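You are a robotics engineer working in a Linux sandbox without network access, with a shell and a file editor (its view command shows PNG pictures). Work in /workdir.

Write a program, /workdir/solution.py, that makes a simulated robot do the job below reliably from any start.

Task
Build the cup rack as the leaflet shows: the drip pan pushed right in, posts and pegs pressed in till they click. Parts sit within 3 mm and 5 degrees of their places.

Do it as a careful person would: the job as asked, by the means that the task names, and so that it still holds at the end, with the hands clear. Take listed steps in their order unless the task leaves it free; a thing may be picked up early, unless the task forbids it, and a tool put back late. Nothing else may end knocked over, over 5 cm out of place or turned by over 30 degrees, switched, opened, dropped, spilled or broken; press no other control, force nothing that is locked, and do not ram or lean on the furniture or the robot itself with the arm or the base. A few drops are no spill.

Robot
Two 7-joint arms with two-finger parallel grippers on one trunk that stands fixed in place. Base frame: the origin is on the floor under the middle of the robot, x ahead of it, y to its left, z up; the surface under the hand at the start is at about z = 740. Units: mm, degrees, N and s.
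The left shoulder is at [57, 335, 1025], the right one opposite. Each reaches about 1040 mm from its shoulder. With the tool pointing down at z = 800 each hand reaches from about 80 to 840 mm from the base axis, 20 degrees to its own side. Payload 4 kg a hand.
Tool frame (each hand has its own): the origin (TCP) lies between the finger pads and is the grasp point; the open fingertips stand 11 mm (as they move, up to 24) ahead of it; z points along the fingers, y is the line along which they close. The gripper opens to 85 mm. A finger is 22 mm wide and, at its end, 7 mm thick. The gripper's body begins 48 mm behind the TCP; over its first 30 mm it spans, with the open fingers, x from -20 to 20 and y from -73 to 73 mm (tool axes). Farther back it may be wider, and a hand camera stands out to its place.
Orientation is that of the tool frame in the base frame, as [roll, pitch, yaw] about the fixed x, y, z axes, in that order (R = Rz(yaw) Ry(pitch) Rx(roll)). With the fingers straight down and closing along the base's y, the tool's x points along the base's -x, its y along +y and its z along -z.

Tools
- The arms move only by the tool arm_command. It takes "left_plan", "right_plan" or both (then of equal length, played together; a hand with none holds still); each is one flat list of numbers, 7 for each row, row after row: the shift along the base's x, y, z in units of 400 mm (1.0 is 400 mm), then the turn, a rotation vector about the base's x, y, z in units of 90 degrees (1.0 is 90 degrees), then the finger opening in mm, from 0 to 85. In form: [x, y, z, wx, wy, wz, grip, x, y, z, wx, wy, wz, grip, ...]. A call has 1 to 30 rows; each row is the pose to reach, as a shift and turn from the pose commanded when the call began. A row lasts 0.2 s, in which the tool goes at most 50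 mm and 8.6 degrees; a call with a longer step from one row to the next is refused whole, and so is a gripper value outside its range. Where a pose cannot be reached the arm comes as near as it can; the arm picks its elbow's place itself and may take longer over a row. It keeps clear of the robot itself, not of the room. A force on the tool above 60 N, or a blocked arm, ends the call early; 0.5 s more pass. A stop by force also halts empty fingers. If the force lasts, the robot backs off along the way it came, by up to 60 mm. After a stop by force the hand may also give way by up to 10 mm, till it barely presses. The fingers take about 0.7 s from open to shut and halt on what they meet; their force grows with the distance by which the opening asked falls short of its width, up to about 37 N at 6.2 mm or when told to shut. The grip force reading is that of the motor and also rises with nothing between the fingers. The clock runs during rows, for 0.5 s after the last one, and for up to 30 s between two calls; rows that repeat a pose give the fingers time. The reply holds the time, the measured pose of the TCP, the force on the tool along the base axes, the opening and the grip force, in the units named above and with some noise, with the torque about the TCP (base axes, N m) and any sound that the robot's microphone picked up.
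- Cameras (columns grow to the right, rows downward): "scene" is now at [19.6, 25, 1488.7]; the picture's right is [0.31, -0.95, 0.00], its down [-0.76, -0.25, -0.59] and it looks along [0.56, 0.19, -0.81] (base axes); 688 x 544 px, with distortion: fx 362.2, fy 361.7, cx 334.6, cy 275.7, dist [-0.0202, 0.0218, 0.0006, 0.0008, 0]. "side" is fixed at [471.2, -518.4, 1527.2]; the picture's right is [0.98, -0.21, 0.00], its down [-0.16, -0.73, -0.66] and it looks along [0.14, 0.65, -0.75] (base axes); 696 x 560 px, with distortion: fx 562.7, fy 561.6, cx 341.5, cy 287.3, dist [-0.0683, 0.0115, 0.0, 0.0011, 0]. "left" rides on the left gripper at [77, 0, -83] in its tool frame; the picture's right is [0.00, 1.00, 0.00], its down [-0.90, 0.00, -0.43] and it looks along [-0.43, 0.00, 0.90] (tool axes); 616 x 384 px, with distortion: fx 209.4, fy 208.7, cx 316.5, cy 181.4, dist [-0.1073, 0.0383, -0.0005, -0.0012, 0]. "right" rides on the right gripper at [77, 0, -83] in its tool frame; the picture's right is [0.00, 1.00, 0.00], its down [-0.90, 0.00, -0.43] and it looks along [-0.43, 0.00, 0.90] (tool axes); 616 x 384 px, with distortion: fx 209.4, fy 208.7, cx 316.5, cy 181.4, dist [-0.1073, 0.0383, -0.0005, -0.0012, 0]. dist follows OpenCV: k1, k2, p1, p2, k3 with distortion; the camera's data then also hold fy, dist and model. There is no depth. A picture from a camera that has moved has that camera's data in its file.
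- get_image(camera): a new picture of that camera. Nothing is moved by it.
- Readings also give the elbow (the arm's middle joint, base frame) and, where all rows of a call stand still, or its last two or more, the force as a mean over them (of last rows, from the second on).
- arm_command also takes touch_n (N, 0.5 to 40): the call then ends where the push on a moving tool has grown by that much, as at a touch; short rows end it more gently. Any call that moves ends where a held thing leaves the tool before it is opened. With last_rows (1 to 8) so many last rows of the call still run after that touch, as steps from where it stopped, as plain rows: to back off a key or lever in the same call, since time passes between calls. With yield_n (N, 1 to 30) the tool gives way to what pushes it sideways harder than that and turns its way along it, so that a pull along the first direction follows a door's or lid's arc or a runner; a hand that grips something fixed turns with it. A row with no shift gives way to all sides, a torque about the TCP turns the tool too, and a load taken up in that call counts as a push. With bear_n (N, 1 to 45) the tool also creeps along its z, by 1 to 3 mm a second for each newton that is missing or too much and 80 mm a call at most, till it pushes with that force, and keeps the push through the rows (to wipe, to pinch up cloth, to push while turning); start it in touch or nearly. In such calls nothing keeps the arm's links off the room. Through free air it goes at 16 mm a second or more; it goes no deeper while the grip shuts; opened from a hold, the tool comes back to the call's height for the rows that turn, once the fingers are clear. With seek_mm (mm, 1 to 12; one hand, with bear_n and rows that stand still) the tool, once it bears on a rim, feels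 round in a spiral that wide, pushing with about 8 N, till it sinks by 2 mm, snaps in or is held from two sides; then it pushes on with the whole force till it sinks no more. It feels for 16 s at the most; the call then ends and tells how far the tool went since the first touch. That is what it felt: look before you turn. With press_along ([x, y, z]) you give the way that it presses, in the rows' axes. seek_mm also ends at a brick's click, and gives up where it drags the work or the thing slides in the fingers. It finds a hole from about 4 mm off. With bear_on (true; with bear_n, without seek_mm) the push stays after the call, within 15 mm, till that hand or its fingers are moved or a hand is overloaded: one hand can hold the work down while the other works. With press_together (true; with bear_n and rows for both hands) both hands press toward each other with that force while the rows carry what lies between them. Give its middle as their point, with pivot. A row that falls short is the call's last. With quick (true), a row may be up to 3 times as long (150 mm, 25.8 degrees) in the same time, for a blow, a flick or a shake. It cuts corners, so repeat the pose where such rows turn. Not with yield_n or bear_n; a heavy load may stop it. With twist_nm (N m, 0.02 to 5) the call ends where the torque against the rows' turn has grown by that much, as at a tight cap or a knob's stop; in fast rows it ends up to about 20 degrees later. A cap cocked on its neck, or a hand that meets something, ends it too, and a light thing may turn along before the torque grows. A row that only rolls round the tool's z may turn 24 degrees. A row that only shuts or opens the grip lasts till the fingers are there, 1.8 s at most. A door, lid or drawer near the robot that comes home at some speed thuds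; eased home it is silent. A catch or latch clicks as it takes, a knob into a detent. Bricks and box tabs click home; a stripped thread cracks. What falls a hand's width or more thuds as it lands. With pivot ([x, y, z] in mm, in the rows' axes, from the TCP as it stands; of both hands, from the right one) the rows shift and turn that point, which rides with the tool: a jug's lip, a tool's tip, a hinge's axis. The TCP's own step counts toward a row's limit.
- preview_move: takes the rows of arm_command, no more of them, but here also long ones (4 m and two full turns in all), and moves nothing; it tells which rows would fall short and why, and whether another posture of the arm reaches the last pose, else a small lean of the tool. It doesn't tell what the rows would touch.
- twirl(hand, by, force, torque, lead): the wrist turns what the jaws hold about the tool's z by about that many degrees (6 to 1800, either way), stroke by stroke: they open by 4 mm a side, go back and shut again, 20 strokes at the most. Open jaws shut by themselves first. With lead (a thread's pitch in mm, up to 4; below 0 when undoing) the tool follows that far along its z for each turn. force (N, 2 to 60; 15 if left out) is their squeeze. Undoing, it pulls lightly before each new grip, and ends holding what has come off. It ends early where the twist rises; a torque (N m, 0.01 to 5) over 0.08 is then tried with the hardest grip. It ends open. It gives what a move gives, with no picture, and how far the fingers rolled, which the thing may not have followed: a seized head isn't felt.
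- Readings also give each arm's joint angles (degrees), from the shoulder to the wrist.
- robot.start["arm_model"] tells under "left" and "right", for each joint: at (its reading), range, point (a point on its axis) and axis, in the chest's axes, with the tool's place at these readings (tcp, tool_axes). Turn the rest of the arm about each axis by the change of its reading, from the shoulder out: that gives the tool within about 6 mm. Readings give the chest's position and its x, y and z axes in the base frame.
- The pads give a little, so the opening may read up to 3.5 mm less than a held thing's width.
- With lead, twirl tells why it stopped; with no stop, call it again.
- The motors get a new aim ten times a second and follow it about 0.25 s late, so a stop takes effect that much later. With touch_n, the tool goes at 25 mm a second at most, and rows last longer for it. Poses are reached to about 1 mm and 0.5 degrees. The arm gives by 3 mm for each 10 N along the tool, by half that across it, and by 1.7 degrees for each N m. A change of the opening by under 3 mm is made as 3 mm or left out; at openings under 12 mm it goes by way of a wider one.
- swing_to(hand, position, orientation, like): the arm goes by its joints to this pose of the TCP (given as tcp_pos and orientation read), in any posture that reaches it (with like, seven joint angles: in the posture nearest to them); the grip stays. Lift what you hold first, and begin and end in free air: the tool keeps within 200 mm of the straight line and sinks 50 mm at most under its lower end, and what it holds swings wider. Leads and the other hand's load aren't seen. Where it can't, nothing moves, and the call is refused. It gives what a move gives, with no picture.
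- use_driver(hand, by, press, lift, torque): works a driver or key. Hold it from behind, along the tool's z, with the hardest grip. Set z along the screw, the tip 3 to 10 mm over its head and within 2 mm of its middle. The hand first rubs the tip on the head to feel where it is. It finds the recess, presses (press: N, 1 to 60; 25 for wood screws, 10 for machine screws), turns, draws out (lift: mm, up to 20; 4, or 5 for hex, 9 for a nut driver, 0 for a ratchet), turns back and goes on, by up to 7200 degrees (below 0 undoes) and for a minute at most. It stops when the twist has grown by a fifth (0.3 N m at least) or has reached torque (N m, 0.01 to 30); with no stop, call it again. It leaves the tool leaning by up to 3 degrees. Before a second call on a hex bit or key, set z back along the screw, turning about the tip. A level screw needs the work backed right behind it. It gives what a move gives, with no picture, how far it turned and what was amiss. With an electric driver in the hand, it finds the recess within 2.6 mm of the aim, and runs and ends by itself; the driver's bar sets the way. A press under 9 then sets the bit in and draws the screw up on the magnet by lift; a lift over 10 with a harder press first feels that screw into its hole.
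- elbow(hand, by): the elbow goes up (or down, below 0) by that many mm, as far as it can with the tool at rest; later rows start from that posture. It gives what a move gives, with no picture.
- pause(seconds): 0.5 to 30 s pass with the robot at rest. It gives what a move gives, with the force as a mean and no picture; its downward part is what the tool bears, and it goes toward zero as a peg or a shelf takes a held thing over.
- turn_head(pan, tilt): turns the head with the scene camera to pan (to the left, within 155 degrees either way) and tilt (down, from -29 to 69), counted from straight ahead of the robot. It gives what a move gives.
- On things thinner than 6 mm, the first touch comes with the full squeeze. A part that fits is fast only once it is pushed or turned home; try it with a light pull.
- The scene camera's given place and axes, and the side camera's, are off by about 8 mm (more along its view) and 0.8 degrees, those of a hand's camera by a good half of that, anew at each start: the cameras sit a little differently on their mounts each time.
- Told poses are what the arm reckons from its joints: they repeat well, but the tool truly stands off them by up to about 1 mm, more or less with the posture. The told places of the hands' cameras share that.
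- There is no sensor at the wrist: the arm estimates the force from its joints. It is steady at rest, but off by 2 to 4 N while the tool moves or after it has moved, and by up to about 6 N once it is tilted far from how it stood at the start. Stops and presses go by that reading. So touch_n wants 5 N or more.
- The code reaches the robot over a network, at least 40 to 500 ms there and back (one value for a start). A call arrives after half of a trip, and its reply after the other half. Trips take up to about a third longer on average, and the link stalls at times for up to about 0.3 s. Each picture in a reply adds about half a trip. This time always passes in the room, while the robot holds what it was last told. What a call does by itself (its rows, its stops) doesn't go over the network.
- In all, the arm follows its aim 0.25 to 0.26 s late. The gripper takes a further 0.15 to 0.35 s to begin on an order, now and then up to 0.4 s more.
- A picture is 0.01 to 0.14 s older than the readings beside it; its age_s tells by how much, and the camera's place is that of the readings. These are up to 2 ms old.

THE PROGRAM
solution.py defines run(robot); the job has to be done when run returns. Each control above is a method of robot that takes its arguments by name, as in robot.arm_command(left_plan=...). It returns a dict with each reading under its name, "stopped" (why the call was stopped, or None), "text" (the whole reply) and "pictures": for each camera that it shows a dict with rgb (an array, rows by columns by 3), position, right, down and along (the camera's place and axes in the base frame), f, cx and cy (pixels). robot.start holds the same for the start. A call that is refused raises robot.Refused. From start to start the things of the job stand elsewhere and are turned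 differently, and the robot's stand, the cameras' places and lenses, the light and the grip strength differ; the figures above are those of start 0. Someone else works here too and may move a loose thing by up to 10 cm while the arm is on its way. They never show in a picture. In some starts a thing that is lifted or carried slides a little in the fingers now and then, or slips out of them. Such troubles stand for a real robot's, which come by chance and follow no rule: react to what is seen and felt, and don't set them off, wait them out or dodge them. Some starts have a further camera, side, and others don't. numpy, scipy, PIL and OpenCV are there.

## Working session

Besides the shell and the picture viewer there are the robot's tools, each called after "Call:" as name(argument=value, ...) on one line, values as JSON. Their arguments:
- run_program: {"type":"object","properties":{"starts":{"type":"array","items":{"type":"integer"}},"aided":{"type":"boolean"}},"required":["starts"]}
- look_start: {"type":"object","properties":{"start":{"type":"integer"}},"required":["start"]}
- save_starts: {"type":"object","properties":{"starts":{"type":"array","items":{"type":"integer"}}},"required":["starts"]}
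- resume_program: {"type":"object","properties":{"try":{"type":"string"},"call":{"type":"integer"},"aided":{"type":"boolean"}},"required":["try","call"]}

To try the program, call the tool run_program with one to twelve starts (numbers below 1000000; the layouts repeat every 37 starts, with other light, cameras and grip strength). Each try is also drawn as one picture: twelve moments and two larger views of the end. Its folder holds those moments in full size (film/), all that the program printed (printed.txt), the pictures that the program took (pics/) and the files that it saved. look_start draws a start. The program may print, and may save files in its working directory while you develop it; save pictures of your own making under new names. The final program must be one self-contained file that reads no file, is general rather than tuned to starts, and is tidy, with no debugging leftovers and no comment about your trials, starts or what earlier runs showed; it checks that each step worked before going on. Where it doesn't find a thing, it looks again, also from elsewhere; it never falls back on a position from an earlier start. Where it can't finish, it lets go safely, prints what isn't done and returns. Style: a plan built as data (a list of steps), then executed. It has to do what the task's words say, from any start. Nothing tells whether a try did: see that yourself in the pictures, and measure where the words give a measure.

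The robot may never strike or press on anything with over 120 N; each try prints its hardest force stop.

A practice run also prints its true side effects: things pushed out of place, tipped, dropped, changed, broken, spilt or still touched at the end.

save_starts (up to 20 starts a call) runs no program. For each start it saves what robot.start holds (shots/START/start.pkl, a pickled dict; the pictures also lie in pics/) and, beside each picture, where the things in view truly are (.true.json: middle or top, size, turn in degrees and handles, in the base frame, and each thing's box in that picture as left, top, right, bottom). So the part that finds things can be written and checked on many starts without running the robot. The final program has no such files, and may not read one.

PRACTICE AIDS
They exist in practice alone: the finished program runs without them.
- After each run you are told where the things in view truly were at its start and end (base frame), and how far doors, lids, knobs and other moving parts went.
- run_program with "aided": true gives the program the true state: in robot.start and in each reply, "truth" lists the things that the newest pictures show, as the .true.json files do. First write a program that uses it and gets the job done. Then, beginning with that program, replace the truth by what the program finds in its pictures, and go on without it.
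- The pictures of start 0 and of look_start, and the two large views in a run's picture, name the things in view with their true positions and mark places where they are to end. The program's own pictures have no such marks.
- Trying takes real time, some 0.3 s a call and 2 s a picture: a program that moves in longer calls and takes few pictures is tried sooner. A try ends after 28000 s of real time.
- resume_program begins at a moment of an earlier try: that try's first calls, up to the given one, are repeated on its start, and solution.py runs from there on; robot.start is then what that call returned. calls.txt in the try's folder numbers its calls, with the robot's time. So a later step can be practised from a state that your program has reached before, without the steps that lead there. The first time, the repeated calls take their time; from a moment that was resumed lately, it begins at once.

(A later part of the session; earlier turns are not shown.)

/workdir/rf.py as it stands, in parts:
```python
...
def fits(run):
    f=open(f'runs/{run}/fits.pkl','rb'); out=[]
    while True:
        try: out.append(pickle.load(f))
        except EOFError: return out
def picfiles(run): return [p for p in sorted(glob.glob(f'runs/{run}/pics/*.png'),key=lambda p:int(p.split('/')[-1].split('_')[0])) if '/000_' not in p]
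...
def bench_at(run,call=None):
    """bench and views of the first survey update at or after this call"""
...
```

```bash
cd /workdir && cat src/i_work.py; cat x_dev.py; cat lg.sh sh.sh mk.sh
```

```text
# ----------------------------------------------------------------------------
# Looking, fetching and fitting
# ----------------------------------------------------------------------------

# Where the left hand looks down from (x, y, yaw); the right one mirrors it.
SURVEY = [(380, 230, 0), (620, 280, 0), (660, 250, 90), (600, 540, 90), (690, 300, 180), (600, 560, 270),
          (580, 220, 270)]
SURVEY_HEIGHT = 1010.0
PARKED = (440, 620, 1040)
TOLERANCE = 2.3, 4.5        # how far (mm, degrees) a part may be seen off its seat


class Setback(Exception):
    """Something did not go as it should; the step may be tried again."""


class Worker:
    def __init__(self, robot):
        self.robot = robot
        self.arms = [Arm(robot, name) for name in ("left", "right")]
        self.bench = Bench()
        self.origin = None          # pose and host of the part in hand, before it was taken
        self.dropped_at = None
        self.chance = np.random.default_rng(0)

    # Looking

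    def survey(self):
        """Both hands look the table over, and everything on it is found anew."""
        views = []
        for arm in self.arms:
            if self.bench.things and arm.tool[2, 3] < SURVEY_HEIGHT - 20:
                x, y, yaw = SURVEY[0]
                self.travel(arm, at(x, arm.side * y, SURVEY_HEIGHT, yaw) @ DOWN)
        for x, y, yaw in SURVEY:
            paths = {}
            for arm in self.arms:
                arm.grip = FULL_OPENING
                paths[arm] = rows_along(arm.sweep(at(x, arm.side * y, SURVEY_HEIGHT, arm.side * yaw) @ DOWN))
            follow(paths)
            views += [arm.look() for arm in self.arms]
        if not self.bench.things:
            self.calibrate(views)
        self.bench.update(views)
        if self.bench.lacking():
            self.bench.update(views + self.look_round())

    def look_round(self):
        """Close pictures from several sides of a place where something that is lacking may be."""
        spots = [thing.pose[:2, 3] for thing in self.bench.missing] + [self.chance.uniform((400, -300), (850, 550))]
        spot = spots[self.chance.integers(len(spots))] if self.dropped_at is None else self.dropped_at[:2]
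        note("look round", spot, [k.name for k in self.bench.lacking()])
        arm, views, self.dropped_at = min(self.arms, key=lambda arm: norm(spot - arm.pivots[1, :2])), [], None
        self.make_way(arm)
        for yaw in self.chance.uniform(0, 72) + np.arange(0, 360, 72):
            poses = np.array([at(*spot, TABLE + 110, yaw) @ pose((-back, 0, 0), (0, -lean, 0)) @ DOWN
                              for back in (40, 110, 180) for lean in (0, 20)])
            lifts = np.maximum(0, lift_needed(arm, poses, self.bench.heights(), 40))
            poses[:, 2, 3] += lifts
            costs = reach_costs(arm, poses) + lifts / 10 + np.linalg.norm(poses[:, :2, 3] - spot, axis=1) / 30
            if costs.min() < NO_WAY:
                self.travel(arm, poses[costs.argmin()])
                views.append(arm.look())
        return views

    def calibrate(self, views):
        for arm in self.arms:
            arm.wood = wood_chroma([view for view in views if view.arm is arm])
        rough, space = Bench(), colour_space(views, 12)
        rough.top = table_top(space)
        rough.take_stock(views, space, list(KIT)[:5], rough=True)
        if rough.things:
            calibrate(views, solids(rough.things))

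    def in_sight(self, arm, thing, tool):
        """How much of a thing's edges the hand's camera would see from this pose."""
        view, others = arm.preview(tool), self.bench.near(thing.pose[:3, 3], [thing, arm.load]) + arm.carried(tool)
        points = apply(thing.pose, view.edge_points(thing.kind.model, thing.pose, others)[0])
        return np.minimum(1, 200 / np.linalg.norm(points - view.eye, axis=1)).sum()

    def vantage(self, arm, thing, tool):
        """A free pose near this one from which the hand's camera sees the thing well."""
        poses = np.array([shifted(tool, (r * np.cos(a), r * np.sin(a), 25 + r / 3))
                          for r, ways in ((0, 1), (80, 6), (160, 8)) for a in np.linspace(0, 2 * np.pi, ways, False)])
        poses[1:, 2, 3] += np.maximum(0, lift_needed(arm, poses[1:], self.bench.heights([arm.load]), 25))
        worth = np.array([self.in_sight(arm, thing, T) for T in poses]) * (reach_costs(arm, poses) < NO_WAY)
        note("vantage", worth[0], worth.max())
        return poses[0] if worth[0] >= min(150, 0.6 * worth.max()) else poses[worth.argmax()]

    def locate(self, thing, view):
        """Corrects the place of a thing's group on the table from a new picture. Tells by how much."""
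        group, before = self.bench.group(thing), thing.pose
        members = solids([thing] + [t for t in group if t is not thing])
        others = self.bench.near(thing.pose[:3, 3], group + [view.arm.load]) + view.arm.carried(view.tool)
        fit = fit_resting(thing.kind, members, [view], others, mixups=False)
        note("locate", thing.kind.name, fit.score, fit.change)
        if fit.score < LIKELY:
            raise Setback(f"the {thing.kind.name} is not where it was")
        self.bench.shift(thing.root, fit.motion)
        if thing.host:
            fit = self.bench.measure(thing, [view], view.arm.carried(view.tool))
            if fit.score < 0.4:
                raise Setback(f"the {thing.kind.name} is not in the {thing.host.kind.name}")
            self.bench.shift(thing, fit.pose @ inv(thing.pose))
        return gap(before, thing.pose)[0]

    def check_load(self, arm, view):
        """Measures how the part sits in the fingers; it may have slid down in them."""
        thing, T = arm.load, view.tool @ arm.hold
        fit = Fit([(thing.kind.model, T)], [view], view.tool, [0.1, 0.1, 0.02, 0.3, 1, 0.1])
        down = unit(view.tool[2, :3] * [-1, 0, -1]) @ view.tool[:3, :3].T
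        slid = max((Fit([(thing.kind.model, shifted(T, by * down))], [view], view.tool, [3, 0.3, 3, 0.5, 3, 0.5])
                    for by in (0, 6, 12)), key=lambda fit: fit.score)
        note("hold", thing.kind.name, fit.score, fit.change, slid.score, (inv(view.tool) @ slid.pose - arm.hold)[:3, 3], slid.change[3:], arm.opening)
        if slid.score > fit.score + 0.08:
            fit = slid
        if fit.score < 0.42:
            raise Setback(f"the {thing.kind.name} is not in the fingers as it should be")
        arm.hold = inv(view.tool) @ fit.pose
        self.bench.shift(thing, fit.pose @ inv(thing.pose))

    # Moving

    def travel(self, arm, goal):
        """Goes to goal round or over everything that stands in between."""
        for attempt in range(3):
            arm.raise_elbow()
            if attempt == 2:
                arm.swing(shifted(arm.tool, (0, 0, 50)))
            arm.follow(rows_along(plan_path(arm, goal, self.bench), 36 if arm.load else ROW_SHIFT))
            note("travel", arm.name, goal[:3, 3], gap(arm.tool, goal), arm.joints)
            self.expect_load(arm)
            if max(gap(arm.tool, goal)) < 4:
                return
            if arm.reply["stopped"]:
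                break
        raise Setback(f"the {arm.name} hand does not get to its place")

    def expect_load(self, arm):
        if arm.load and arm.slipped:
            self.dropped_at = apply(arm.tool @ arm.hold, arm.load.kind.model.middle)
            note("DROP", arm.load.kind.name, (arm.tool @ arm.hold)[:3, 3], self.origin[0][:3, 3])
            raise Setback(f"the {arm.load.kind.name} has slipped out of the fingers")

    def make_way(self, arm=None):
        """Takes the other hand aside."""
        for other in self.arms:
            x, y, z = PARKED
            goal = at(x, other.side * y, z, other.side * 90) @ DOWN
            if other is not arm and gap(other.tool, goal)[0] > 20:
                self.travel(other, goal)

    def lower(self, arm, goal, touch=8):
        """Goes the last bit gently. Tells how far short of goal it touched.

        The force reading wavers in motion, so a touch counts only where a second go gets no farther.
        """
        way = unit(goal[:3, 3] - arm.tool[:3, 3])
        short = (goal - arm.tool)[:3, 3] @ way
        for go in range(4):
            nearly = shifted(goal, -way * min(6, short / 2))
            arm.follow(between(arm.tool, nearly, 5) + between(nearly, goal, 2), touch_n=touch + 2 * go)
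            note("lower", goal[:3, 3] - arm.tool[:3, 3], arm.force)
            self.expect_load(arm)
            before, short = short, (goal - arm.tool)[:3, 3] @ way
            if not arm.reply["stopped"] or short < 3 or go and before - short < 2:
                break
        return short

    # Handling

    def take(self, arm, thing, grip):
        """Closes the fingers on a part."""
        self.make_way(arm)
        arm.grip = grip.opening
        for _ in range(3):
            self.travel(arm, thing.pose @ grip.pose @ HOVER)
            if self.locate(thing, arm.look()) < 6:
                break
        goal = thing.pose @ grip.pose
        arm.move(goal @ at(z=-35))
        thing.failures[arm, grip] += 10
        if self.lower(arm, goal) < 3:
            arm.set_grip(0)
            note("grip", arm.opening, arm.force, arm.reply[arm.name + "_finger_force"])
        if not -5 < arm.opening - grip.width < 3:
            self.withdraw(arm, grip.opening)
            raise Setback(f"the fingers do not get hold of the {thing.kind.name}")
        self.origin = thing.pose, thing.host
        arm.load, arm.hold, arm.slipped, arm.clicked = thing, grip.hold, False, False

    def lift(self, arm):
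        thing = arm.load
        way_out = thing.pose[:3, :3] @ thing.way_out if thing.host else (0, 0, 22)
        thing.host, thing.step = None, None
        arm.move(shifted(arm.tool, way_out), step=12)
        self.expect_load(arm)
        self.check_load(arm, arm.look())

    def withdraw(self, arm, opening):
        arm.set_grip(opening)
        arm.move(arm.tool @ HOVER, step=15)

    def let_go(self, arm, opening, place, host=None):
        thing, arm.load = arm.load, None
        self.bench.shift(thing, place @ inv(thing.pose))
        thing.host = host
        self.withdraw(arm, opening)

    def bring(self, leg, place):
        """Sets a part down at another place on the table."""
        arm, thing = leg.arm, leg.thing
        self.take(arm, thing, leg.grip)
        self.lift(arm)
        self.travel(arm, shifted(place @ inv(arm.hold), (0, 0, 16)))
        self.check_load(arm, arm.look())
        self.lower(arm, shifted(place @ inv(arm.hold), (0, 0, -1)), 5)
        self.let_go(arm, leg.grip.opening, place)
        thing.failures.clear()
        self.locate(thing, arm.look())

    def enter(self, arm, grip, step, host, seat):
        """Brings the part in hand to the mouth of its seat, and lets it in as far as it goes lightly."""
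        depth, stop = norm(step.way), 0 if grip.firm else step.loose

        def tool_at(out):
            return host.pose @ pose(out * unit(step.way) + (0, 0, step.hover)) @ seat @ inv(arm.hold)

        self.travel(arm, self.vantage(arm, host, tool_at(depth)))
        view = arm.look()
        self.check_load(arm, view)
        self.locate(host, view)
        if gap(arm.tool, tool_at(depth))[0] > 40:
            self.travel(arm, shifted(tool_at(depth), (0, 0, 25)))
        for _ in range(3):
            self.lower(arm, tool_at(depth))
            view = arm.look()
            self.check_load(arm, view)
            if self.in_sight(arm, host, view.tool) > 100:
                self.locate(host, view)
            arm.move(tool_at(depth))
            inward = -host.pose[:3, :3] @ unit(step.way)
            if self.lower(arm, tool_at(stop - step.beyond)) > (depth - stop) / 2.3 and grip.firm:
                arm.follow([arm.tool] * 3, bear_n=10, seek_mm=4, press_along=inward.tolist())
            short = (tool_at(stop) - arm.tool)[:3, 3] @ inward
            note("enter", short, tool_at(stop)[:3, 3] - arm.tool[:3, 3], arm.force, arm.clicked)
            if arm.clicked or short < (depth - stop) / 2.3:
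                return
            arm.move(shifted(arm.tool, -inward * (depth - stop - short)), step=10)
        raise Setback(f"the {step.kind.name} does not go in")

    def press(self, arm, step, host):
        inward = (-host.pose[:3, :3] @ unit(step.way)).tolist()
        if step.press:
            arm.follow([arm.tool] * 8, bear_n=step.press, press_along=inward)
        if step.clicks and not arm.clicked:
            arm.follow([arm.tool] * 10, bear_n=42, press_along=inward)
        note("press", arm.force, arm.clicked)

    def fit_in(self, leg, step, host, seat):
        """Puts a part into its seat, or pushes on one that is on its way in, and checks where it sits."""
        arm, thing, grip = leg.arm, leg.thing, leg.grip
        self.take(arm, thing, grip)
        if thing.step is step:
            self.lower(arm, host.pose @ pose(-(step.beyond + 0.5) * unit(step.way)) @ seat @ inv(arm.hold))
        else:
            self.lift(arm)
            self.enter(arm, grip, step, host, seat)
        if grip.firm:
            self.press(arm, step, host)
        thing.step, thing.seat, thing.way_out = step, seat, seat[:3, :3].T @ step.way
        thing.home = step.clicks and arm.clicked
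        self.let_go(arm, grip.opening, host.pose @ seat, host)
        view = arm.look()
        self.locate(host, view)
        self.judge(thing, view)

    def judge(self, thing, view):
        """Measures whether a part is home; one that sits askew is no longer taken to be on its way in."""
        fit, step = self.bench.measure(thing, [view]), thing.step
        if fit.score < 0.4:
            thing.home = False
            raise Setback(f"the {thing.kind.name} is not in its seat")
        self.bench.shift(thing, fit.pose @ inv(thing.pose))
        middle, seated = thing.kind.model.middle, inv(thing.host.pose) @ thing.pose
        miss = apply(seated, middle) - apply(thing.seat, middle)
        note("seated", thing.kind.name, fit.score, miss, gap(seated, thing.seat)[1])
        if norm(np.cross(miss, unit(step.way))) > TOLERANCE[0] or gap(seated, thing.seat)[1] > TOLERANCE[1]:
            thing.step = step if thing.home else None
        elif miss @ unit(step.way) < TOLERANCE[0] and not step.clicks:
            thing.home = True
            self.bench.shift(thing, pose(-(miss @ unit(step.way)) * thing.host.pose[:3, :3] @ unit(step.way)))

    def recover(self):
        """Empties the hands; a part that is still held goes back to where it was."""
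        for arm in self.arms:
            if arm.load:
                (place, host), thing = self.origin, arm.load
                try:
                    if not arm.slipped and not thing.host:
                        way_out = place[:3, :3] @ thing.way_out if host else (0, 0, 16)
                        self.travel(arm, shifted(place @ inv(arm.hold), way_out))
                        if self.lower(arm, place @ inv(arm.hold), 5) > 8 and host:
                            arm.follow([arm.tool] * 3, bear_n=10, seek_mm=4, press_along=(-unit(way_out)).tolist())
                finally:
                    self.let_go(arm, min(FULL_OPENING, arm.opening + 16), place, host)

    # Steps

    def is_done(self, step):
        return any(thing.step is step and thing.home for thing in self.bench.things)

    def plan(self, step):
        """The easiest next leg for a step, with the host and the seats that it may lead to."""
        host = self.bench.all(step.host)[0]
        for thing in self.bench.all(step.kind):
            if thing.step is step:
                leg = plan_leg(self.bench, self.arms, thing, [[host.pose @ thing.seat]], relay=False, firm=True)
                if leg.cost < NO_WAY and thing.pushes < 2:
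                    thing.pushes += 1
                    return leg, host, [thing.seat]
                thing.step, thing.pushes = None, 0
        things = [thing for thing in self.bench.all(step.kind) if not thing.step]
        things = [thing for thing in things if thing.host is host] or things
        if not things:
            raise Setback(f"no {step.kind.name} is to be seen")
        seats = [step.seat @ twin for twin in step.kind.twins]
        goals = [[host.pose @ pose(out * unit(step.way)) @ seat for out in (norm(step.way), step.loose, 0)] for seat in seats]
        legs = [plan_leg(self.bench, self.arms, thing, goals, relay=False) for thing in things]
        if min(leg.cost for leg in legs) > RELAY:
            legs = [plan_leg(self.bench, self.arms, thing, goals) for thing in things]
        return min(legs, key=lambda leg: leg.cost), host, seats

    def place_base(self, step):
        """Clears a site for the rack and sets the base there."""
        if not self.bench.all(BASE):
            raise Setback("no base is to be seen")
        base, small = self.bench.all(BASE)[0], small_parts(self.bench)
        sites = [(cost + plan_leg(self.bench, self.arms, base, [[site]], False, small).cost, site)
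                 for cost, site in rack_sites(self.bench, self.arms)]
        if not sites:
            raise Setback("there is no room for the rack")
        cost, site = min(sites, key=lambda entry: entry[0])
        note("site", cost, site[:2, 3], yaw_of(site))
        for thing in small:
            if crowding(apply(thing.pose, thing.kind.model.corners[::4]), site[None])[0] > CLEARING:
                places = rest_places(self.bench, thing, site)
                leg = plan_leg(self.bench, self.arms, thing, [[place] for place in places], False)
                note("clear", thing.kind.name, leg.cost)
                if leg.cost < NO_WAY:
                    self.bring(leg, places[leg.goal])
        if gap(site, base.pose)[0] > 0.1:
            leg = plan_leg(self.bench, self.arms, base, [[site]], False)
            if leg.cost >= NO_WAY:
                raise Setback("there is no way to bring the base to a free site")
            self.bring(leg, site)
        base.step, base.home = step, True

    def do(self, step):
        if step.host is None:
            return self.place_base(step)
        for _ in range(6):
            leg, host, seats = self.plan(step)
            note("leg", step.kind.name, leg.cost, leg.arm.name, leg.grip.pose[:3, 3], lean_of(leg.thing.pose @ leg.grip.pose), leg.goal)
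            if leg.cost >= NO_WAY:
                break
            if leg.place is None:
                self.fit_in(leg, step, host, seats[leg.goal])
            else:
                self.bring(leg, leg.place)
            if self.is_done(step):
                return
        raise Setback(f"there is no way to bring the {step.kind.name} to its place")

import time as _time
_T0 = _time.time()
_ROBOT = [None]
def _fmt(v):
    if isinstance(v, (float, np.floating)): return f"{v:.2f}"
    if isinstance(v, np.ndarray): return "[" + " ".join(f"{x:.1f}" for x in v.ravel()) + "]"
    if isinstance(v, tuple): return "(" + " ".join(_fmt(x) for x in v) + ")"
    return str(v)
class _Spy:
    def __init__(s, r): s._r = r; s.n = 0; s.t = 0; s.Refused = r.Refused; s.start = r.start
    def __getattr__(s, k):
        f = getattr(s._r, k)
        def g(**kw):
            try: rep = f(**kw)
            except s.Refused as e:
                s.n += 1; note("REFUSED", k, str(e)[:300]); raise
            s.n += 1; s.t = rep.get("time", s.t)
            if "truth" in rep and k == "get_image": s.truth = rep["truth"]
            odd = {q: v for q, v in rep.items() if q not in s._r.start and q not in ("pictures", "text", "stopped", "taken", "truth") and not any(w in q for w in ("mean force", "joints allow", "stopped in", "stops so far"))}
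            if k == "elbow": odd = None
            if rep.get("stopped") or odd: note("  !", str(rep.get("stopped")).replace("the force on the tool changed by as much as was asked; the commanded pose now lies on the row's line, as far along as the tool got", "touch")[:300], str(odd)[:500] if odd else "")
            return rep
        return g
def note(*a):
    r = _ROBOT[0]
    with open("log.txt", "a") as f: print(f"#{r.n} {r.t:.0f}s", *[_fmt(v) for v in a], file=f)
_run = run
def run(robot):
    _ROBOT[0] = robot = _Spy(robot)
    try: _run(robot)
    except Exception:
        import traceback; note(traceback.format_exc()); print(traceback.format_exc()[-600:])
    note("end", _time.time() - _T0)


import pickle as _pickle
_PICS = [0]
_look = Arm.look
def _look2(self):
    v = _look(self); v.number = _PICS[0]; _PICS[0] += 1
    return v
Arm.look = _look2
_NAMES = {id(k.model): n for n, k in list(globals().items()) if isinstance(k, Kind)}
_fit = Fit.__init__
_FITS = [0]
def _fit2(self, members, views, frame, spread, reaches=(5, 3, 2, 2), others=(), **kw):
    _fit(self, members, views, frame, spread, reaches, others, **kw)
    if len(views) <= 2 and views and views[-1].number == _PICS[0] - 1 and _PICS[0] > 14:
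        nm = lambda L: [(_NAMES.get(id(m)), T) for m, T in L]
        with open("fits.pkl", "ab") as f:
            _pickle.dump(dict(call=_ROBOT[0].n, members=nm(members), others=nm(others), frame=frame, spread=spread, reaches=reaches, motion=self.motion, score=self.score,
                              views=[(v.number, v.camera, v.tool, v.opening, nm(getattr(v, "load", []))) for v in views]), f)
Fit.__init__ = _fit2

_TRUE = {"cup rack base": BASE, "drip pan": PAN, "saucer comb": COMB, "chopstick holder": HOLDER, "divider": DIVIDER, "rack post": POST,
         "upper tier": TIER, "cup peg": PEG, "carrying bar": BAR}
def _truths(kind):
    tr = getattr(_ROBOT[0], "truth", None) or []
    tr = tr["things"] if isinstance(tr, dict) else tr
    return [t for t in tr if _TRUE.get(t["name"]) is kind and "centre" in t]
def _miss(thing):
    ts = _truths(thing.kind)
    if not ts: return ""
    m = thing.kind.model.middle * ([1, 0, 1] if thing.kind in (BASE, PAN) else 1)
    c = apply(thing.pose, m); t = min(ts, key=lambda t: norm(c - t["centre"]))
    return f"true-est {_fmt(np.array(t['centre']) - c)} tilt {t['tilt']}/{np.degrees(np.arccos(np.clip(thing.pose[2,2],-1,1))):.1f}" + ("" if len(thing.kind.twins) > 2 else f" yaw {wrap(2*(t['yaw']-yaw_of(thing.pose)))/2:.1f}")
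_cl = Worker.check_load
def _cl2(self, arm, view):
    try: _cl(self, arm, view)
    finally:
        m = _miss(arm.load)
        if m: note("     ", m)
Worker.check_load = _cl2
_do = Worker.do
def _do2(self, step):
    _do(self, step)
    me = [t for t in self.bench.things if t.step is step][0]
    if _truths(me.kind): note("   DONE", me.kind.name, _miss(me), "| host", me.host and _miss(me.host))
    else: note("   DONE", me.kind.name)
Worker.do = _do2

_upd = Bench.update
def _upd2(self, views):
    _upd(self, views)
    with open(f"bench{_ROBOT[0].n}.pkl", "wb") as f:
        _pickle.dump(([(t.kind.name, t.pose, self.things.index(t.host) if t.host in self.things else None) for t in self.things], self.top, self.clutter,
                      [(v.number, v.arm.name, v.camera, v.tool, v.opening, v.arm.wood) for v in views]), f)
Bench.update = _upd2
#!/bin/bash
# lg.sh run : short story of a run
for d in runs/$1*; do echo "== $d"; grep -E "SETBACK|DROP|REFUSED|Error|DONE|site|  ! |leg " $d/log.txt | grep -v -E "'heard': 'snap'}|hand\): touch|slipped out|left the tool|sank and bears|since the first" | sed -E 's/the commanded pose is now the measured one//; s/stopped in row [0-9]+ //; s/ +/ /g; s/ [0-9]+s / /; s/\.[0-9]+//g; s/SETBACK (the )?/X /; s/there is no way to bring the (.*) to its place/no way \1/; s/None \{.(left|right) hand out of reach, approached as far as the arm can.: .row [0-9]+ /reach /' | awk '/DONE/{printf "%s ", substr($3,1,4); next} / leg /{printf "%s", "."; next} {m=$0; sub(/^#[0-9]+ /,"",m); if (m==last) {printf "^"; next}; last=m; printf "\n  %s | ", substr($0,1,'${2:-110}')}'; echo; done
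#!/bin/bash
# sh.sh run_folder from to [width] [more filter]
awk -v a=$2 -v b=$3 '{n=substr($1,2)+0} n>=a&&n<=b' runs/$1/log.txt | grep -v -E "path|elbow|out of reach.: .row 1'|${5:-check|found}" | cut -c1-${4:-175}; echo
#!/bin/bash
# mk.sh last_file : build solution.py from src/*.py (and an experiment file)
cat src/*.py $@ > solution.py
python3 -c "import ast;ast.parse(open('solution.py').read())"
wc -l solution.py
```

```bash
cd /workdir && ./lg.sh 013; cat rf.py; cat ed.py; ls runs/013_start14 runs/013_start14/film | head -40
```

```text
== runs/013_start0

  #21 site 14 [400 120] -140 | base .drip .sauc .chop .divi .post .post .post .post .uppe ..peg ..peg ..
  #290 X fingers do not get hold of the peg | 
  #328 X no peg is to be seen | .
  #367 X fingers do not get hold of the peg | 
  #402 X no peg is to be seen | ^^^^
== runs/013_start12

  #21 site 21 [300 160] 90 | base ..
  #63 DROP drip pan [290 -2 819] [348 -80 740] | .drip .
  #112 X saucer comb is not where it was | .sauc .chop .divi .post .post .post .post .uppe ..peg ..peg ..peg .carr .carr 
== runs/013_start14

  #21 site 48 [340 140] 90 | 
  #25 X carrying bar is not where it was | 
  #48 site 46 [400 120] -130 | base ..
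  #97 X base is not where it was | 
  #135 X no drip pan is to be seen | ^^^.
  #276 X drip pan is not in the base | .^.
  #338 X no way drip pan | 
== runs/013_start18

  #36 site 22 [300 160] 90 | base ..drip .sauc 
  #101 X no chopstick holder is to be seen | ^^^^^^^
== runs/013_start2

  #21 site 38 [400 -60] -130 | 
  #48 DROP base [497 68 786] [611 204 740] | 
  #73 site 16 [400 -60] -130 | base ..drip .sauc .
  #164 X chopstick holder is not in the fingers as it should be | .chop .divi .post .post .post .post .uppe .peg ...peg ..
  #432 X peg does not go in | ..peg .carr .carr 
== runs/013_start20

  #21 site 12 [340 120] 80 | base .
  #47 DROP drip pan [749 -75 854] [749 -75 740] | 
  #49 ! reach (row 2: joint 4 at its end (1 is at the shoulder); short by 11 mm and 0 degrees)'} | .
  #75 ! reach (row 2: joint 4 at its end (1 is at the shoulder); short by 5 mm and 3 degrees)'} | 
  #76 ! reach (row 1: joint 4 at its end (1 is at the shoulder); short by 17 mm and 7 degrees)'} | 
  #77 REFUSED swing_to it found no way there; nothing moved | 
  #78 ! reach (row 1: joint 4 at its end (1 is at the shoulder); short by 24 mm and 4 degrees)'} | 
  #78 X right hand does not get to its place | .
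  #105 ! reach (row 2: joint 4 at its end (1 is at the shoulder); short by 6 mm and 3 degrees)'} | 
  #106 ! reach (row 1: joint 4 at its end (1 is at the shoulder); short by 12 mm and 7 degrees)'} | 
  #107 REFUSED swing_to it found no way there; nothing moved | 
  #108 ! reach (row 1: joint 4 at its end (1 is at the shoulder); short by 28 mm and 6 degrees)'} | 
  #108 X right hand does not get to its place | .
  #134 ! reach (row 2: joint 4 at its end (1 is at the shoulder); short by 6 mm and 3 degrees)'} | 
  #135 ! reach (row 1: joint 4 at its end (1 is at the shoulder); short by 17 mm and 7 degrees)'} | 
  #136 REFUSED swing_to it found no way there; nothing moved | 
  #137 ! reach (row 1: joint 4 at its end (1 is at the shoulder); short by 30 mm and 6 degrees)'} | 
  #137 X right hand does not get to its place | .
  #164 ! reach (row 2: joint 4 at its end (1 is at the shoulder); short by 5 mm and 3 degrees)'} | 
  #165 ! reach (row 1: joint 4 at its end (1 is at the shoulder); short by 17 mm and 7 degrees)'} | 
  #166 REFUSED swing_to it found no way there; nothing moved | 
  #167 ! reach (row 1: joint 4 at its end (1 is at the shoulder); short by 22 mm and 4 degrees)'} | 
  #167 X right hand does not get to its place | .
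  #193 ! reach (row 2: joint 4 at its end (1 is at the shoulder); short by 6 mm and 3 degrees)'} | 
  #194 ! reach (row 1: joint 4 at its end (1 is at the shoulder); short by 12 mm and 7 degrees)'} | 
  #195 REFUSED swing_to it found no way there; nothing moved | 
  #196 ! reach (row 1: joint 4 at its end (1 is at the shoulder); short by 24 mm and 6 degrees)'} | 
  #196 X right hand does not get to its place | .
  #223 ! reach (row 2: joint 4 at its end (1 is at the shoulder); short by 6 mm and 3 degrees)'} | 
  #224 ! reach (row 1: joint 4 at its end (1 is at the shoulder); short by 16 mm and 6 degrees)'} | 
  #225 REFUSED swing_to it found no way there; nothing moved | 
  #226 ! reach (row 1: joint 4 at its end (1 is at the shoulder); short by 23 mm and 4 degrees)'} | 
  #226 X right hand does not get to its place | .
  #252 ! reach (row 2: joint 4 at its end (1 is at the shoulder); short by 6 mm and 3 degrees)'} | 
  #253 ! reach (row 1: joint 4 at its end (1 is at the shoulder); short by 12 mm and 7 degrees)'} | 
  #254 REFUSED swing_to it found no way there; nothing moved | 
  #255 ! reach (row 1: joint 4 at its end (1 is at the shoulder); short by 20 mm and 4 degrees)'} | 
  #255 X right hand does not get to its place | 
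== runs/013_start29

  #21 site 36 [420 140] -130 | base ..drip ....sauc .
  #142 X base is not where it was | .^.
  #215 X chopstick holder is not where it was | .
  #249 X base is not where it was | .^.^.^.^
== runs/013_start36

  #23 site 33 [280 -200] 90 | base ..drip .sauc .chop .divi .
  #164 X post does not go in | .post .post .post .
  #258 X post is not where it was | 
  #296 X no post is to be seen | ^^^^.
  #466 X post is not where it was | 
  #505 X no post is to be seen | 
== runs/013_start6

  #21 site 13 [400 100] -140 | base ..drip .sauc .
  #110 X chopstick holder is not in the fingers as it should be | 
  #112 ! reach (row 1: joint 4 at its end (1 is at the shoulder); short by 9 mm and 0 degrees)'} | 
  #113 ! reach (row 7: joint 4 at its end (1 is at the shoulder); short by 12 mm and 0 degrees)'} | 
  #114 REFUSED swing_to it found no way there; nothing moved | 
  #115 ! reach (row 3: joint 4 at its end (1 is at the shoulder); short by 30 mm and 0 degrees)'} | 
  #117 X right hand does not get to its place | 
  #140 X no chopstick holder is to be seen | ^^^^^
== runs/013_start8

  #21 site 39 [360 80] 90 | base .drip .sauc .chop .divi .post .post .post .post .uppe ..peg ..peg ...peg .carr .carr 
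"""rf.py RUN call[,call..] [size] : overlay of the best fit of each member kind made after those calls (red before, yellow after)"""
from dev import *
G=src('a_geom','b_hand','c_vision','d_arm','e_parts','f_search','g_bench'); globals().update(G)
def fits(run):
    f=open(f'runs/{run}/fits.pkl','rb'); out=[]
    while True:
        try: out.append(pickle.load(f))
        except EOFError: return out
def picfiles(run): return [p for p in sorted(glob.glob(f'runs/{run}/pics/*.png'),key=lambda p:int(p.split('/')[-1].split('_')[0])) if '/000_' not in p]
def load(run,d):
    pics=picfiles(run)
    m=lambda L:[(G[n].model,T) for n,T in L if n]
    vs=[]
    for n,cam,tool,op,ld in d['views']:
        v=View(loadpic(pics[n]),tool,op); v.camera=cam; v.load=m(ld); vs.append(v)
    return m(d['members']),vs,m(d['others'])
def draw(v,members,motion,others,label,size=620):
    uv=[np.vstack([v.project(apply(M@T,v.edge_points(m,M@T,[(a,M@U) for a,U in members if U is not T]+others)[0])) for m,T in members]) for M in (np.eye(4),motion)]
    if not len(uv[1]): return overlay(v.rgb,[],size,label=label,box=[(0,0),(616,384)])
    return overlay(v.rgb,uv,size,25,label,cols=((0,0,255),(0,255,255)))
class _A: pass
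def bench_at(run,call=None):
    """bench and views of the first survey update at or after this call"""
    ns=sorted(int(f.split('bench')[-1][:-4]) for f in glob.glob(f'runs/{run}/bench*.pkl')); n=ns[-1] if call is None else min(k for k in ns if k>=call)
    ths,top,clutter,vs=pickle.load(open(f'runs/{run}/bench{n}.pkl','rb')); KINDS={k.name:k for k in G.values() if isinstance(k,Kind)}
    b=Bench(); b.top,b.clutter=top,clutter; b.things=[Thing(KINDS[k],T) for k,T,h in ths]
    for t,(k,T,h) in zip(b.things,ths): t.host=b.things[h] if h is not None else None
    pics=picfiles(run); arms={}; views=[]
    for num,name,cam,tool,op,wood in vs:
        v=View(loadpic(pics[num]),tool,op); v.camera=cam; v.arm=arms.setdefault(name,_A()); v.arm.wood=wood; v.arm.name=name; v.number=num; views.append(v)
    return b,views
def crops(views,point,r=120,size=330,things=()):
    ims=[]
    for v in views:
        loc=apply(inv(v.camera),point); uv=v.pixels(loc)
        if loc[2]<20 or not v.inside(uv,10): continue
        px=r*v.focal[0]/loc[2]; k=size/(2*px); M=np.array([[k,0,size/2-k*uv[0]],[0,k,size/2-k*uv[1]]])
        im=cv2.warpAffine(v.rgb[:,:,::-1],M,(size,size),flags=cv2.INTER_CUBIC)
        for m,T in things:
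            for q in v.project(apply(T,v.edge_points(m,T)[0]))@M[:,:2].T+M[:,2]: cv2.circle(im,tuple(map(int,q)),1,(0,255,255),-1)
        cv2.putText(im,str(v.number),(3,14),0,.5,(0,255,255),1); ims.append((norm(loc),im))
    return [im for _,im in sorted(ims,key=lambda e:e[0])]
if __name__=='__main__':
    ims=[]; args=sys.argv[1:]; size=int(args.pop()) if len(args)%2 else 420
    for run,calls in zip(args[::2],args[1::2]):
        best={}
        for d in fits(run):
            key=(d['call'],d['members'][0][0])
            if d['call'] in map(int,calls.split(',')) and (key not in best or d['score']>best[key]['score']): best[key]=d
        for d in best.values():
            me,vs,ot=load(run,d); ims.append(draw(vs[-1],me,d['motion'],ot,f"#{d['call']} {d['members'][0][0]} {d['score']:.2f}",size))
    cv2.imwrite('v/a.png',tile(ims,3 if len(ims)>4 else 2))
def sub(p, a, b, n=1):
    p='/workdir/src/'+p if '/' not in p and not p.startswith('x_') else p
    s=open(p).read(); assert s.count(a)>=1,(p,a[:60]); open(p,'w').write(s.replace(a,b) if n==0 else s.replace(a,b,n))
def cut(p, a, z, b):
    p='/workdir/src/'+p if '/' not in p and not p.startswith('x_') else p
    s=open(p).read(); i=s.index(a); j=s.index(z,i) if z else len(s); open(p,'w').write(s[:i]+b+s[j:])
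runs/013_start14:
bench119.pkl
bench135.pkl
bench159.pkl
bench173.pkl
bench197.pkl
bench207.pkl
bench21.pkl
bench230.pkl
bench245.pkl
bench269.pkl
bench299.pkl
bench312.pkl
bench338.pkl
bench48.pkl
calls.txt
film
film.png
fits.pkl
log.txt
pics
printed.txt
solution.py

runs/013_start14/film:
00_0s.png
01_49s.png
02_79s.png
03_113s.png
04_144s.png
05_187s.png
06_235s.png
07_296s.png
08_374s.png
09_481s.png
10_594s.png
11_727s.png
```

```bash
cd /workdir && ./sh.sh 013_start14 0 175 190 "check"
```

```text
#21 24s found upper tier [587.7 551.1 740.0] 146.50 [0.0 0.0 1.0]
#21 24s found base [710.8 257.9 740.0] -96.91 [0.0 0.0 1.0]
#21 24s found saucer comb [845.1 583.6 740.0] 2.28 [0.0 0.0 1.0]
#21 24s found drip pan [790.1 -94.8 740.0] 0.46 [0.0 0.0 1.0]
#21 24s found chopstick holder [745.6 -220.0 740.0] -92.38 [0.0 0.0 1.0]
#21 24s found upper tier [590.6 554.9 740.0] 146.24 [0.0 0.0 1.0]
#21 24s found base [714.0 255.2 740.0] -97.10 [0.0 0.0 1.0]
#21 24s found saucer comb [847.3 586.4 740.0] 2.08 [0.0 0.0 1.0]
#21 24s found drip pan [790.9 -92.5 740.0] 0.81 [0.0 0.0 1.0]
#21 24s found chopstick holder [743.7 -217.7 740.0] -92.02 [0.0 0.0 1.0]
#21 24s found carrying bar [727.3 36.9 740.0] 84.58 [0.0 0.0 1.0]
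#21 24s found carrying bar [464.9 268.9 740.0] 114.82 [0.0 0.0 1.0]
#21 24s found post block [545.1 -128.0 740.0] -121.64 [0.0 0.0 1.0]
#21 24s found divider [600.0 81.6 744.0] 91.18 [0.0 0.0 1.0]
#21 24s found peg [553.4 -15.1 749.9] 152.15 [1.0 0.0 -0.1]
#21 24s found peg [460.8 -169.4 749.9] 82.52 [1.0 0.0 -0.1]
#21 24s found peg [505.4 -73.3 749.9] -100.19 [1.0 0.0 -0.1]
#21 24s site 48.34 [340.0 140.0] 90.00
#21 24s clear carrying bar 0.01
#23 50s travel right [440.0 -620.0 1040.0] (0.64 0.32) [-39.7 23.8 -3.3 77.3 1.4 78.9 126.1]
#24 54s travel left [464.9 268.9 841.5] (0.95 0.52) [8.4 29.5 0.0 110.3 0.3 40.2 -34.0]
#25 54s locate carrying bar 0.08 [0.5 0.6 0.0 0.0 0.0 1.1]
#25 54s SETBACK the carrying bar is not where it was
#27 62s travel left [380.0 230.0 1010.0] (0.52 0.28) [-11.6 8.4 -32.9 105.9 5.1 67.2 156.8]
#48 86s   measure post 0.80 0 [0.2 0.0 0.0 0.1 -0.1 0.0]
#48 86s   measure post 0.75 0 [0.2 0.1 0.0 -0.0 -0.1 0.0]
#48 86s   measure post 0.74 0 [0.2 0.2 -0.0 0.0 -0.2 0.0]
#48 86s   measure post 0.75 0 [0.0 0.2 0.0 -0.0 -0.0 0.0]
#48 86s   measure divider 0.82 0 [-0.1 0.0 -0.0 -0.3 -0.0 0.0]
#48 86s found carrying bar [433.9 345.7 740.0] 102.79 [0.0 0.0 1.0]
#48 86s found peg [938.9 572.0 749.9] 98.56 [1.0 -0.0 -0.1]
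#48 86s site 46.03 [400.0 120.0] -130.00
#50 101s travel right [440.0 -620.0 1040.0] (0.58 0.28) [-35.3 23.4 3.5 77.9 -1.5 78.4 128.8]
#52 109s travel left [660.6 283.1 853.1] (0.65 0.21) [-12.8 53.4 -20.2 63.6 0.2 66.9 97.3]
#53 109s locate base 0.84 [0.2 0.2 -0.0 0.0 0.0 -0.0]
#55 113s lower [0.2 0.3 0.6] [-2.3 -0.9 1.0]
#56 114s grip 3.10 [-2.2 -1.5 1.3] 36.00
#58 116s hold base 0.75 [-0.4 0.3 -0.0 0.0 -0.0 -0.0] 0.80 [-0.6 0.7 -0.6] [-0.3 0.1 -0.0] 2.80
#58 116s       true-est [0.4 0.4 0.8] tilt 1/0.3 yaw -0.3
#59 120s travel left [359.5 159.3 811.5] (1.10 0.51) [-5.5 35.2 -30.8 119.3 4.3 34.5 105.4]
#60 120s hold base 0.63 [-0.2 0.0 0.0 -0.3 -0.8 0.0] 0.80 [-0.6 0.4 3.3] [-0.4 0.4 0.0] 2.80
#60 120s       true-est [-0.1 0.2 0.6] tilt 0/0.3 yaw 0.2
#61 122s   ! stopped in row 5 (left hand): touch 
#61 122s lower [0.2 -0.5 -0.7] [-0.7 -0.6 -2.2]
#64 126s locate base 0.81 [0.6 -0.3 -0.0 0.0 0.0 -0.3]
#64 126s    DONE base true-est [-0.6 0.3 0.0] tilt 0/0.0 yaw 0.3 | host None
#64 126s leg drip pan 81.88 right [41.9 -48.3 30.4] 16.00 None
#66 133s travel left [440.0 620.0 1040.0] (0.73 0.30) [-40.3 23.9 -4.1 77.3 1.5 78.8 126.1]
#67 137s travel right [817.1 -140.5 828.1] (0.99 0.24) [21.0 68.0 21.7 33.8 -17.7 64.6 -9.0]
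#68 137s locate drip pan 0.82 [-1.5 0.0 -0.0 -0.0 0.0 -0.3]
#70 142s lower [0.5 0.3 0.0] [0.6 0.1 1.8]
#71 143s grip 2.80 [2.2 -0.9 2.5] 36.00
#73 144s hold drip pan 0.53 [0.4 -0.0 0.0 -0.6 1.2 0.4] 0.78 [2.5 1.5 -1.1] [-1.2 -0.2 -0.4] 2.80
#73 144s       true-est [0.2 -1.1 -1.4] tilt 0/1.5 yaw -0.5
#74 150s travel right [397.4 -100.3 783.8] (0.76 0.52) [9.3 37.4 -17.9 119.6 -14.6 19.9 80.0]
#75 150s hold drip pan 0.77 [0.0 0.0 0.0 -0.5 0.2 -0.0] 0.77 [0.1 0.2 0.5] [-0.5 0.1 -0.0] 2.80
#75 150s       true-est [-0.4 0.6 -1.5] tilt 1/0.3 yaw 0.2
#76 152s   ! stopped in row 6 (right hand): touch 
#76 152s lower [-0.7 -0.8 -3.5] [0.9 0.0 0.3]
#77 154s   ! stopped in row 2 (right hand): touch 
#77 154s lower [-0.7 0.4 -3.5] [0.6 0.5 0.4]
#80 157s locate drip pan 0.86 [-1.1 -0.4 -0.0 -0.0 -0.0 0.1]
#80 157s leg drip pan 22.72 right [0.0 -67.0 31.8] 0.00 0
#81 161s travel right [415.9 -140.4 831.8] (0.71 0.06) [47.0 31.5 26.7 112.9 -21.2 40.4 -7.2]
#82 161s locate drip pan 0.80 [-1.1 0.3 -0.0 0.0 -0.0 0.2]
#84 165s lower [-0.3 -0.0 -0.6] [1.6 0.1 1.1]
#85 167s grip 39.90 [0.9 0.2 0.1] 40.10
#87 168s hold drip pan 0.79 [0.1 0.0 0.0 -0.3 0.1 -0.0] 0.79 [0.2 0.2 0.1] [-0.3 0.0 0.0] 39.90
#87 168s       true-est [1.7 0.0 -0.5] tilt 0/0.5 yaw -0.5
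#87 168s vantage 45.83 514.51
#88 174s travel right [352.3 143.2 857.7] (1.21 0.41) [52.0 44.3 -11.0 77.4 8.7 59.5 75.0]
#89 174s hold drip pan 0.76 [0.1 0.0 0.0 -0.1 -0.0 -0.0] 0.77 [-0.0 0.2 0.1] [-0.0 -0.2 0.0] 39.90
#89 174s       true-est [-1.1 0.6 -1.1] tilt 0/0.2 yaw -0.5
#89 174s locate base 0.79 [0.4 0.5 0.0 0.0 0.0 -0.0]
#90 176s travel right [239.6 256.8 804.3] (0.47 0.29) [68.9 55.1 -9.0 64.7 8.5 61.3 61.7]
#91 179s lower [0.4 -0.2 0.0] [1.4 0.2 -1.7]
#92 179s hold drip pan 0.80 [0.0 0.0 0.0 0.0 -0.0 -0.0] 0.80 [-0.1 0.0 0.1] [0.1 -0.1 0.0] 39.90
#92 179s       true-est [-1.3 0.4 -0.7] tilt 1/0.4 yaw 0.0
#94 187s lower [-1.0 0.7 -0.2] [1.0 0.4 0.4]
#94 187s enter -4.21 [-3.3 2.6 -0.2] [1.0 0.4 0.4] False
#94 187s press [1.0 0.4 0.4] False
#97 190s locate base 0.38 [-0.7 0.2 0.0 -0.0 0.0 -0.6]
#97 190s SETBACK the base is not where it was
#98 194s travel right [380.0 -230.0 1010.0] (0.63 0.30) [-4.6 7.5 -24.6 106.3 3.7 66.8 158.8]
#119 219s   measure post 0.81 0 [0.2 0.1 0.0 -0.0 -0.0 0.0]
#119 219s   measure post 0.77 0 [0.1 0.1 0.0 0.0 -0.1 0.0]
#119 219s   measure post 0.74 0 [0.2 0.2 0.0 -0.1 -0.0 0.0]
#119 219s   measure post 0.76 0 [0.1 0.3 0.0 0.1 -0.2 0.0]
#119 219s   measure divider 0.82 0 [-0.3 -0.1 -0.0 0.0 -0.1 0.1]
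#119 219s   measure drip pan 0.46 0 [-0.7 2.7 -0.0 0.3 0.0 0.2]
#119 219s found peg [937.6 571.9 749.9] 98.32 [1.0 -0.0 -0.1]
#119 219s look round [442.1 81.8] ['drip pan']
#122 236s travel right [440.0 -620.0 1040.0] (1.36 0.32) [-35.9 23.8 2.5 77.4 -1.1 78.8 128.2]
#124 249s travel left [402.1 81.0 850.0] (1.27 0.47) [14.9 34.0 -31.0 106.5 23.9 46.1 120.0]
#127 254s travel left [430.6 43.5 850.0] (0.63 0.13) [37.1 34.4 -0.7 98.1 0.6 47.6 68.9]
#129 257s travel left [475.0 59.0 850.0] (0.49 0.14) [44.9 37.8 18.7 93.0 -14.3 51.6 14.0]
#131 261s travel left [474.0 106.0 850.0] (0.55 0.31) [52.6 38.4 37.9 98.9 -28.5 52.8 -39.9]
#134 266s travel left [429.0 119.6 850.0] (0.98 0.38) [56.9 34.0 39.7 108.1 -28.3 48.3 -112.1]
#135 266s   measure post 0.81 0 [0.1 -0.0 0.0 0.1 -0.0 0.0]
#135 266s   measure post 0.77 0 [0.0 0.0 0.0 0.0 -0.1 0.0]
#135 266s   measure post 0.74 0 [0.0 0.1 0.0 -0.0 -0.0 0.0]
#135 266s   measure post 0.76 0 [0.0 0.2 0.0 0.0 -0.1 0.0]
#135 266s   measure divider 0.73 0 [0.1 0.2 0.0 0.4 -0.0 -0.0]
#135 266s   measure drip pan 0.45 0 [1.0 3.2 0.0 -0.1 0.2 -0.2]
#135 266s SETBACK no drip pan is to be seen
#138 285s travel left [380.0 230.0 1010.0] (0.71 0.14) [-1.2 7.2 -20.5 106.3 2.6 66.8 159.9]
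#159 310s   measure post 0.84 0 [-0.1 -0.0 0.0 0.0 -0.1 0.0]
#159 310s   measure post 0.78 0 [0.1 -0.0 0.0 -0.0 0.0 0.0]
#159 310s   measure post 0.75 0 [0.0 0.0 0.0 0.0 0.0 0.0]
#159 310s   measure post 0.75 0 [0.1 0.0 0.0 -0.1 -0.0 0.0]
#159 310s   measure divider 0.82 0 [-0.3 -0.1 -0.0 -0.3 -0.1 0.1]
#159 310s   measure drip pan 0.47 0 [0.9 2.9 -0.0 0.5 0.0 0.2]
#159 310s look round [442.1 81.8] ['drip pan']
#162 324s travel right [440.0 -620.0 1040.0] (0.86 0.24) [-36.5 23.8 1.4 77.1 -0.4 79.1 127.9]
#165 336s travel left [413.2 54.2 850.0] (0.94 0.66) [15.4 37.7 -34.5 101.1 26.8 50.1 73.8]
#168 341s travel left [459.5 45.8 850.0] (0.31 0.20) [37.0 36.4 2.8 94.0 -2.3 49.5 31.1]
#170 345s travel left [481.8 87.2 850.0] (0.80 0.16) [44.0 37.4 22.6 95.0 -17.6 51.2 -22.2]
#172 349s travel left [449.3 121.2 850.0] (0.23 0.34) [56.5 36.5 42.8 105.0 -31.4 50.8 -78.3]
#173 349s   measure post 0.84 0 [-0.1 0.0 0.0 0.0 -0.0 0.0]
#173 349s   measure post 0.78 0 [-0.1 -0.1 0.0 0.0 -0.0 0.0]
#173 349s   measure post 0.75 0 [-0.1 -0.3 0.0 0.1 -0.0 0.0]
#173 349s   measure post 0.75 0 [-0.1 -0.4 0.0 0.0 -0.0 0.0]
#173 349s   measure divider 0.73 0 [-0.0 -0.2 0.0 0.1 -0.2 0.4]
#173 349s   measure drip pan 0.46 0 [-1.1 0.0 -0.0 -0.6 -0.1 0.3]
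#173 349s SETBACK no drip pan is to be seen
```

```bash
cd /workdir && python3 - <<'E'
from rf import *
run='013_start14'
pics=picfiles(run)
ds=[d for d in fits(run) if d['call'] in (89,92,97)]
ns=sorted({d['views'][-1][0] for d in ds})
ims=[cv2.imread(pics[n]) for n in ns]
b,vs=bench_at(run,135)
ims+= [v.rgb[:,:,::-1] for v in vs[-3:]]
cv2.imwrite('v/a.png',np.vstack([np.hstack(ims[i:i+2]) for i in (0,2,4)]))
E
sed -n 88,98p runs/013_start14/calls.txt | cut -c1-200
```

```text
88 173.5 s arm_command
89 173.8 s get_image
90 176.5 s arm_command
91 178.6 s arm_command
92 178.9 s get_image
93 180.0 s arm_command
94 186.8 s arm_command
95 188.3 s arm_command
96 189.9 s arm_command
97 190.2 s get_image
98 193.8 s arm_command
```

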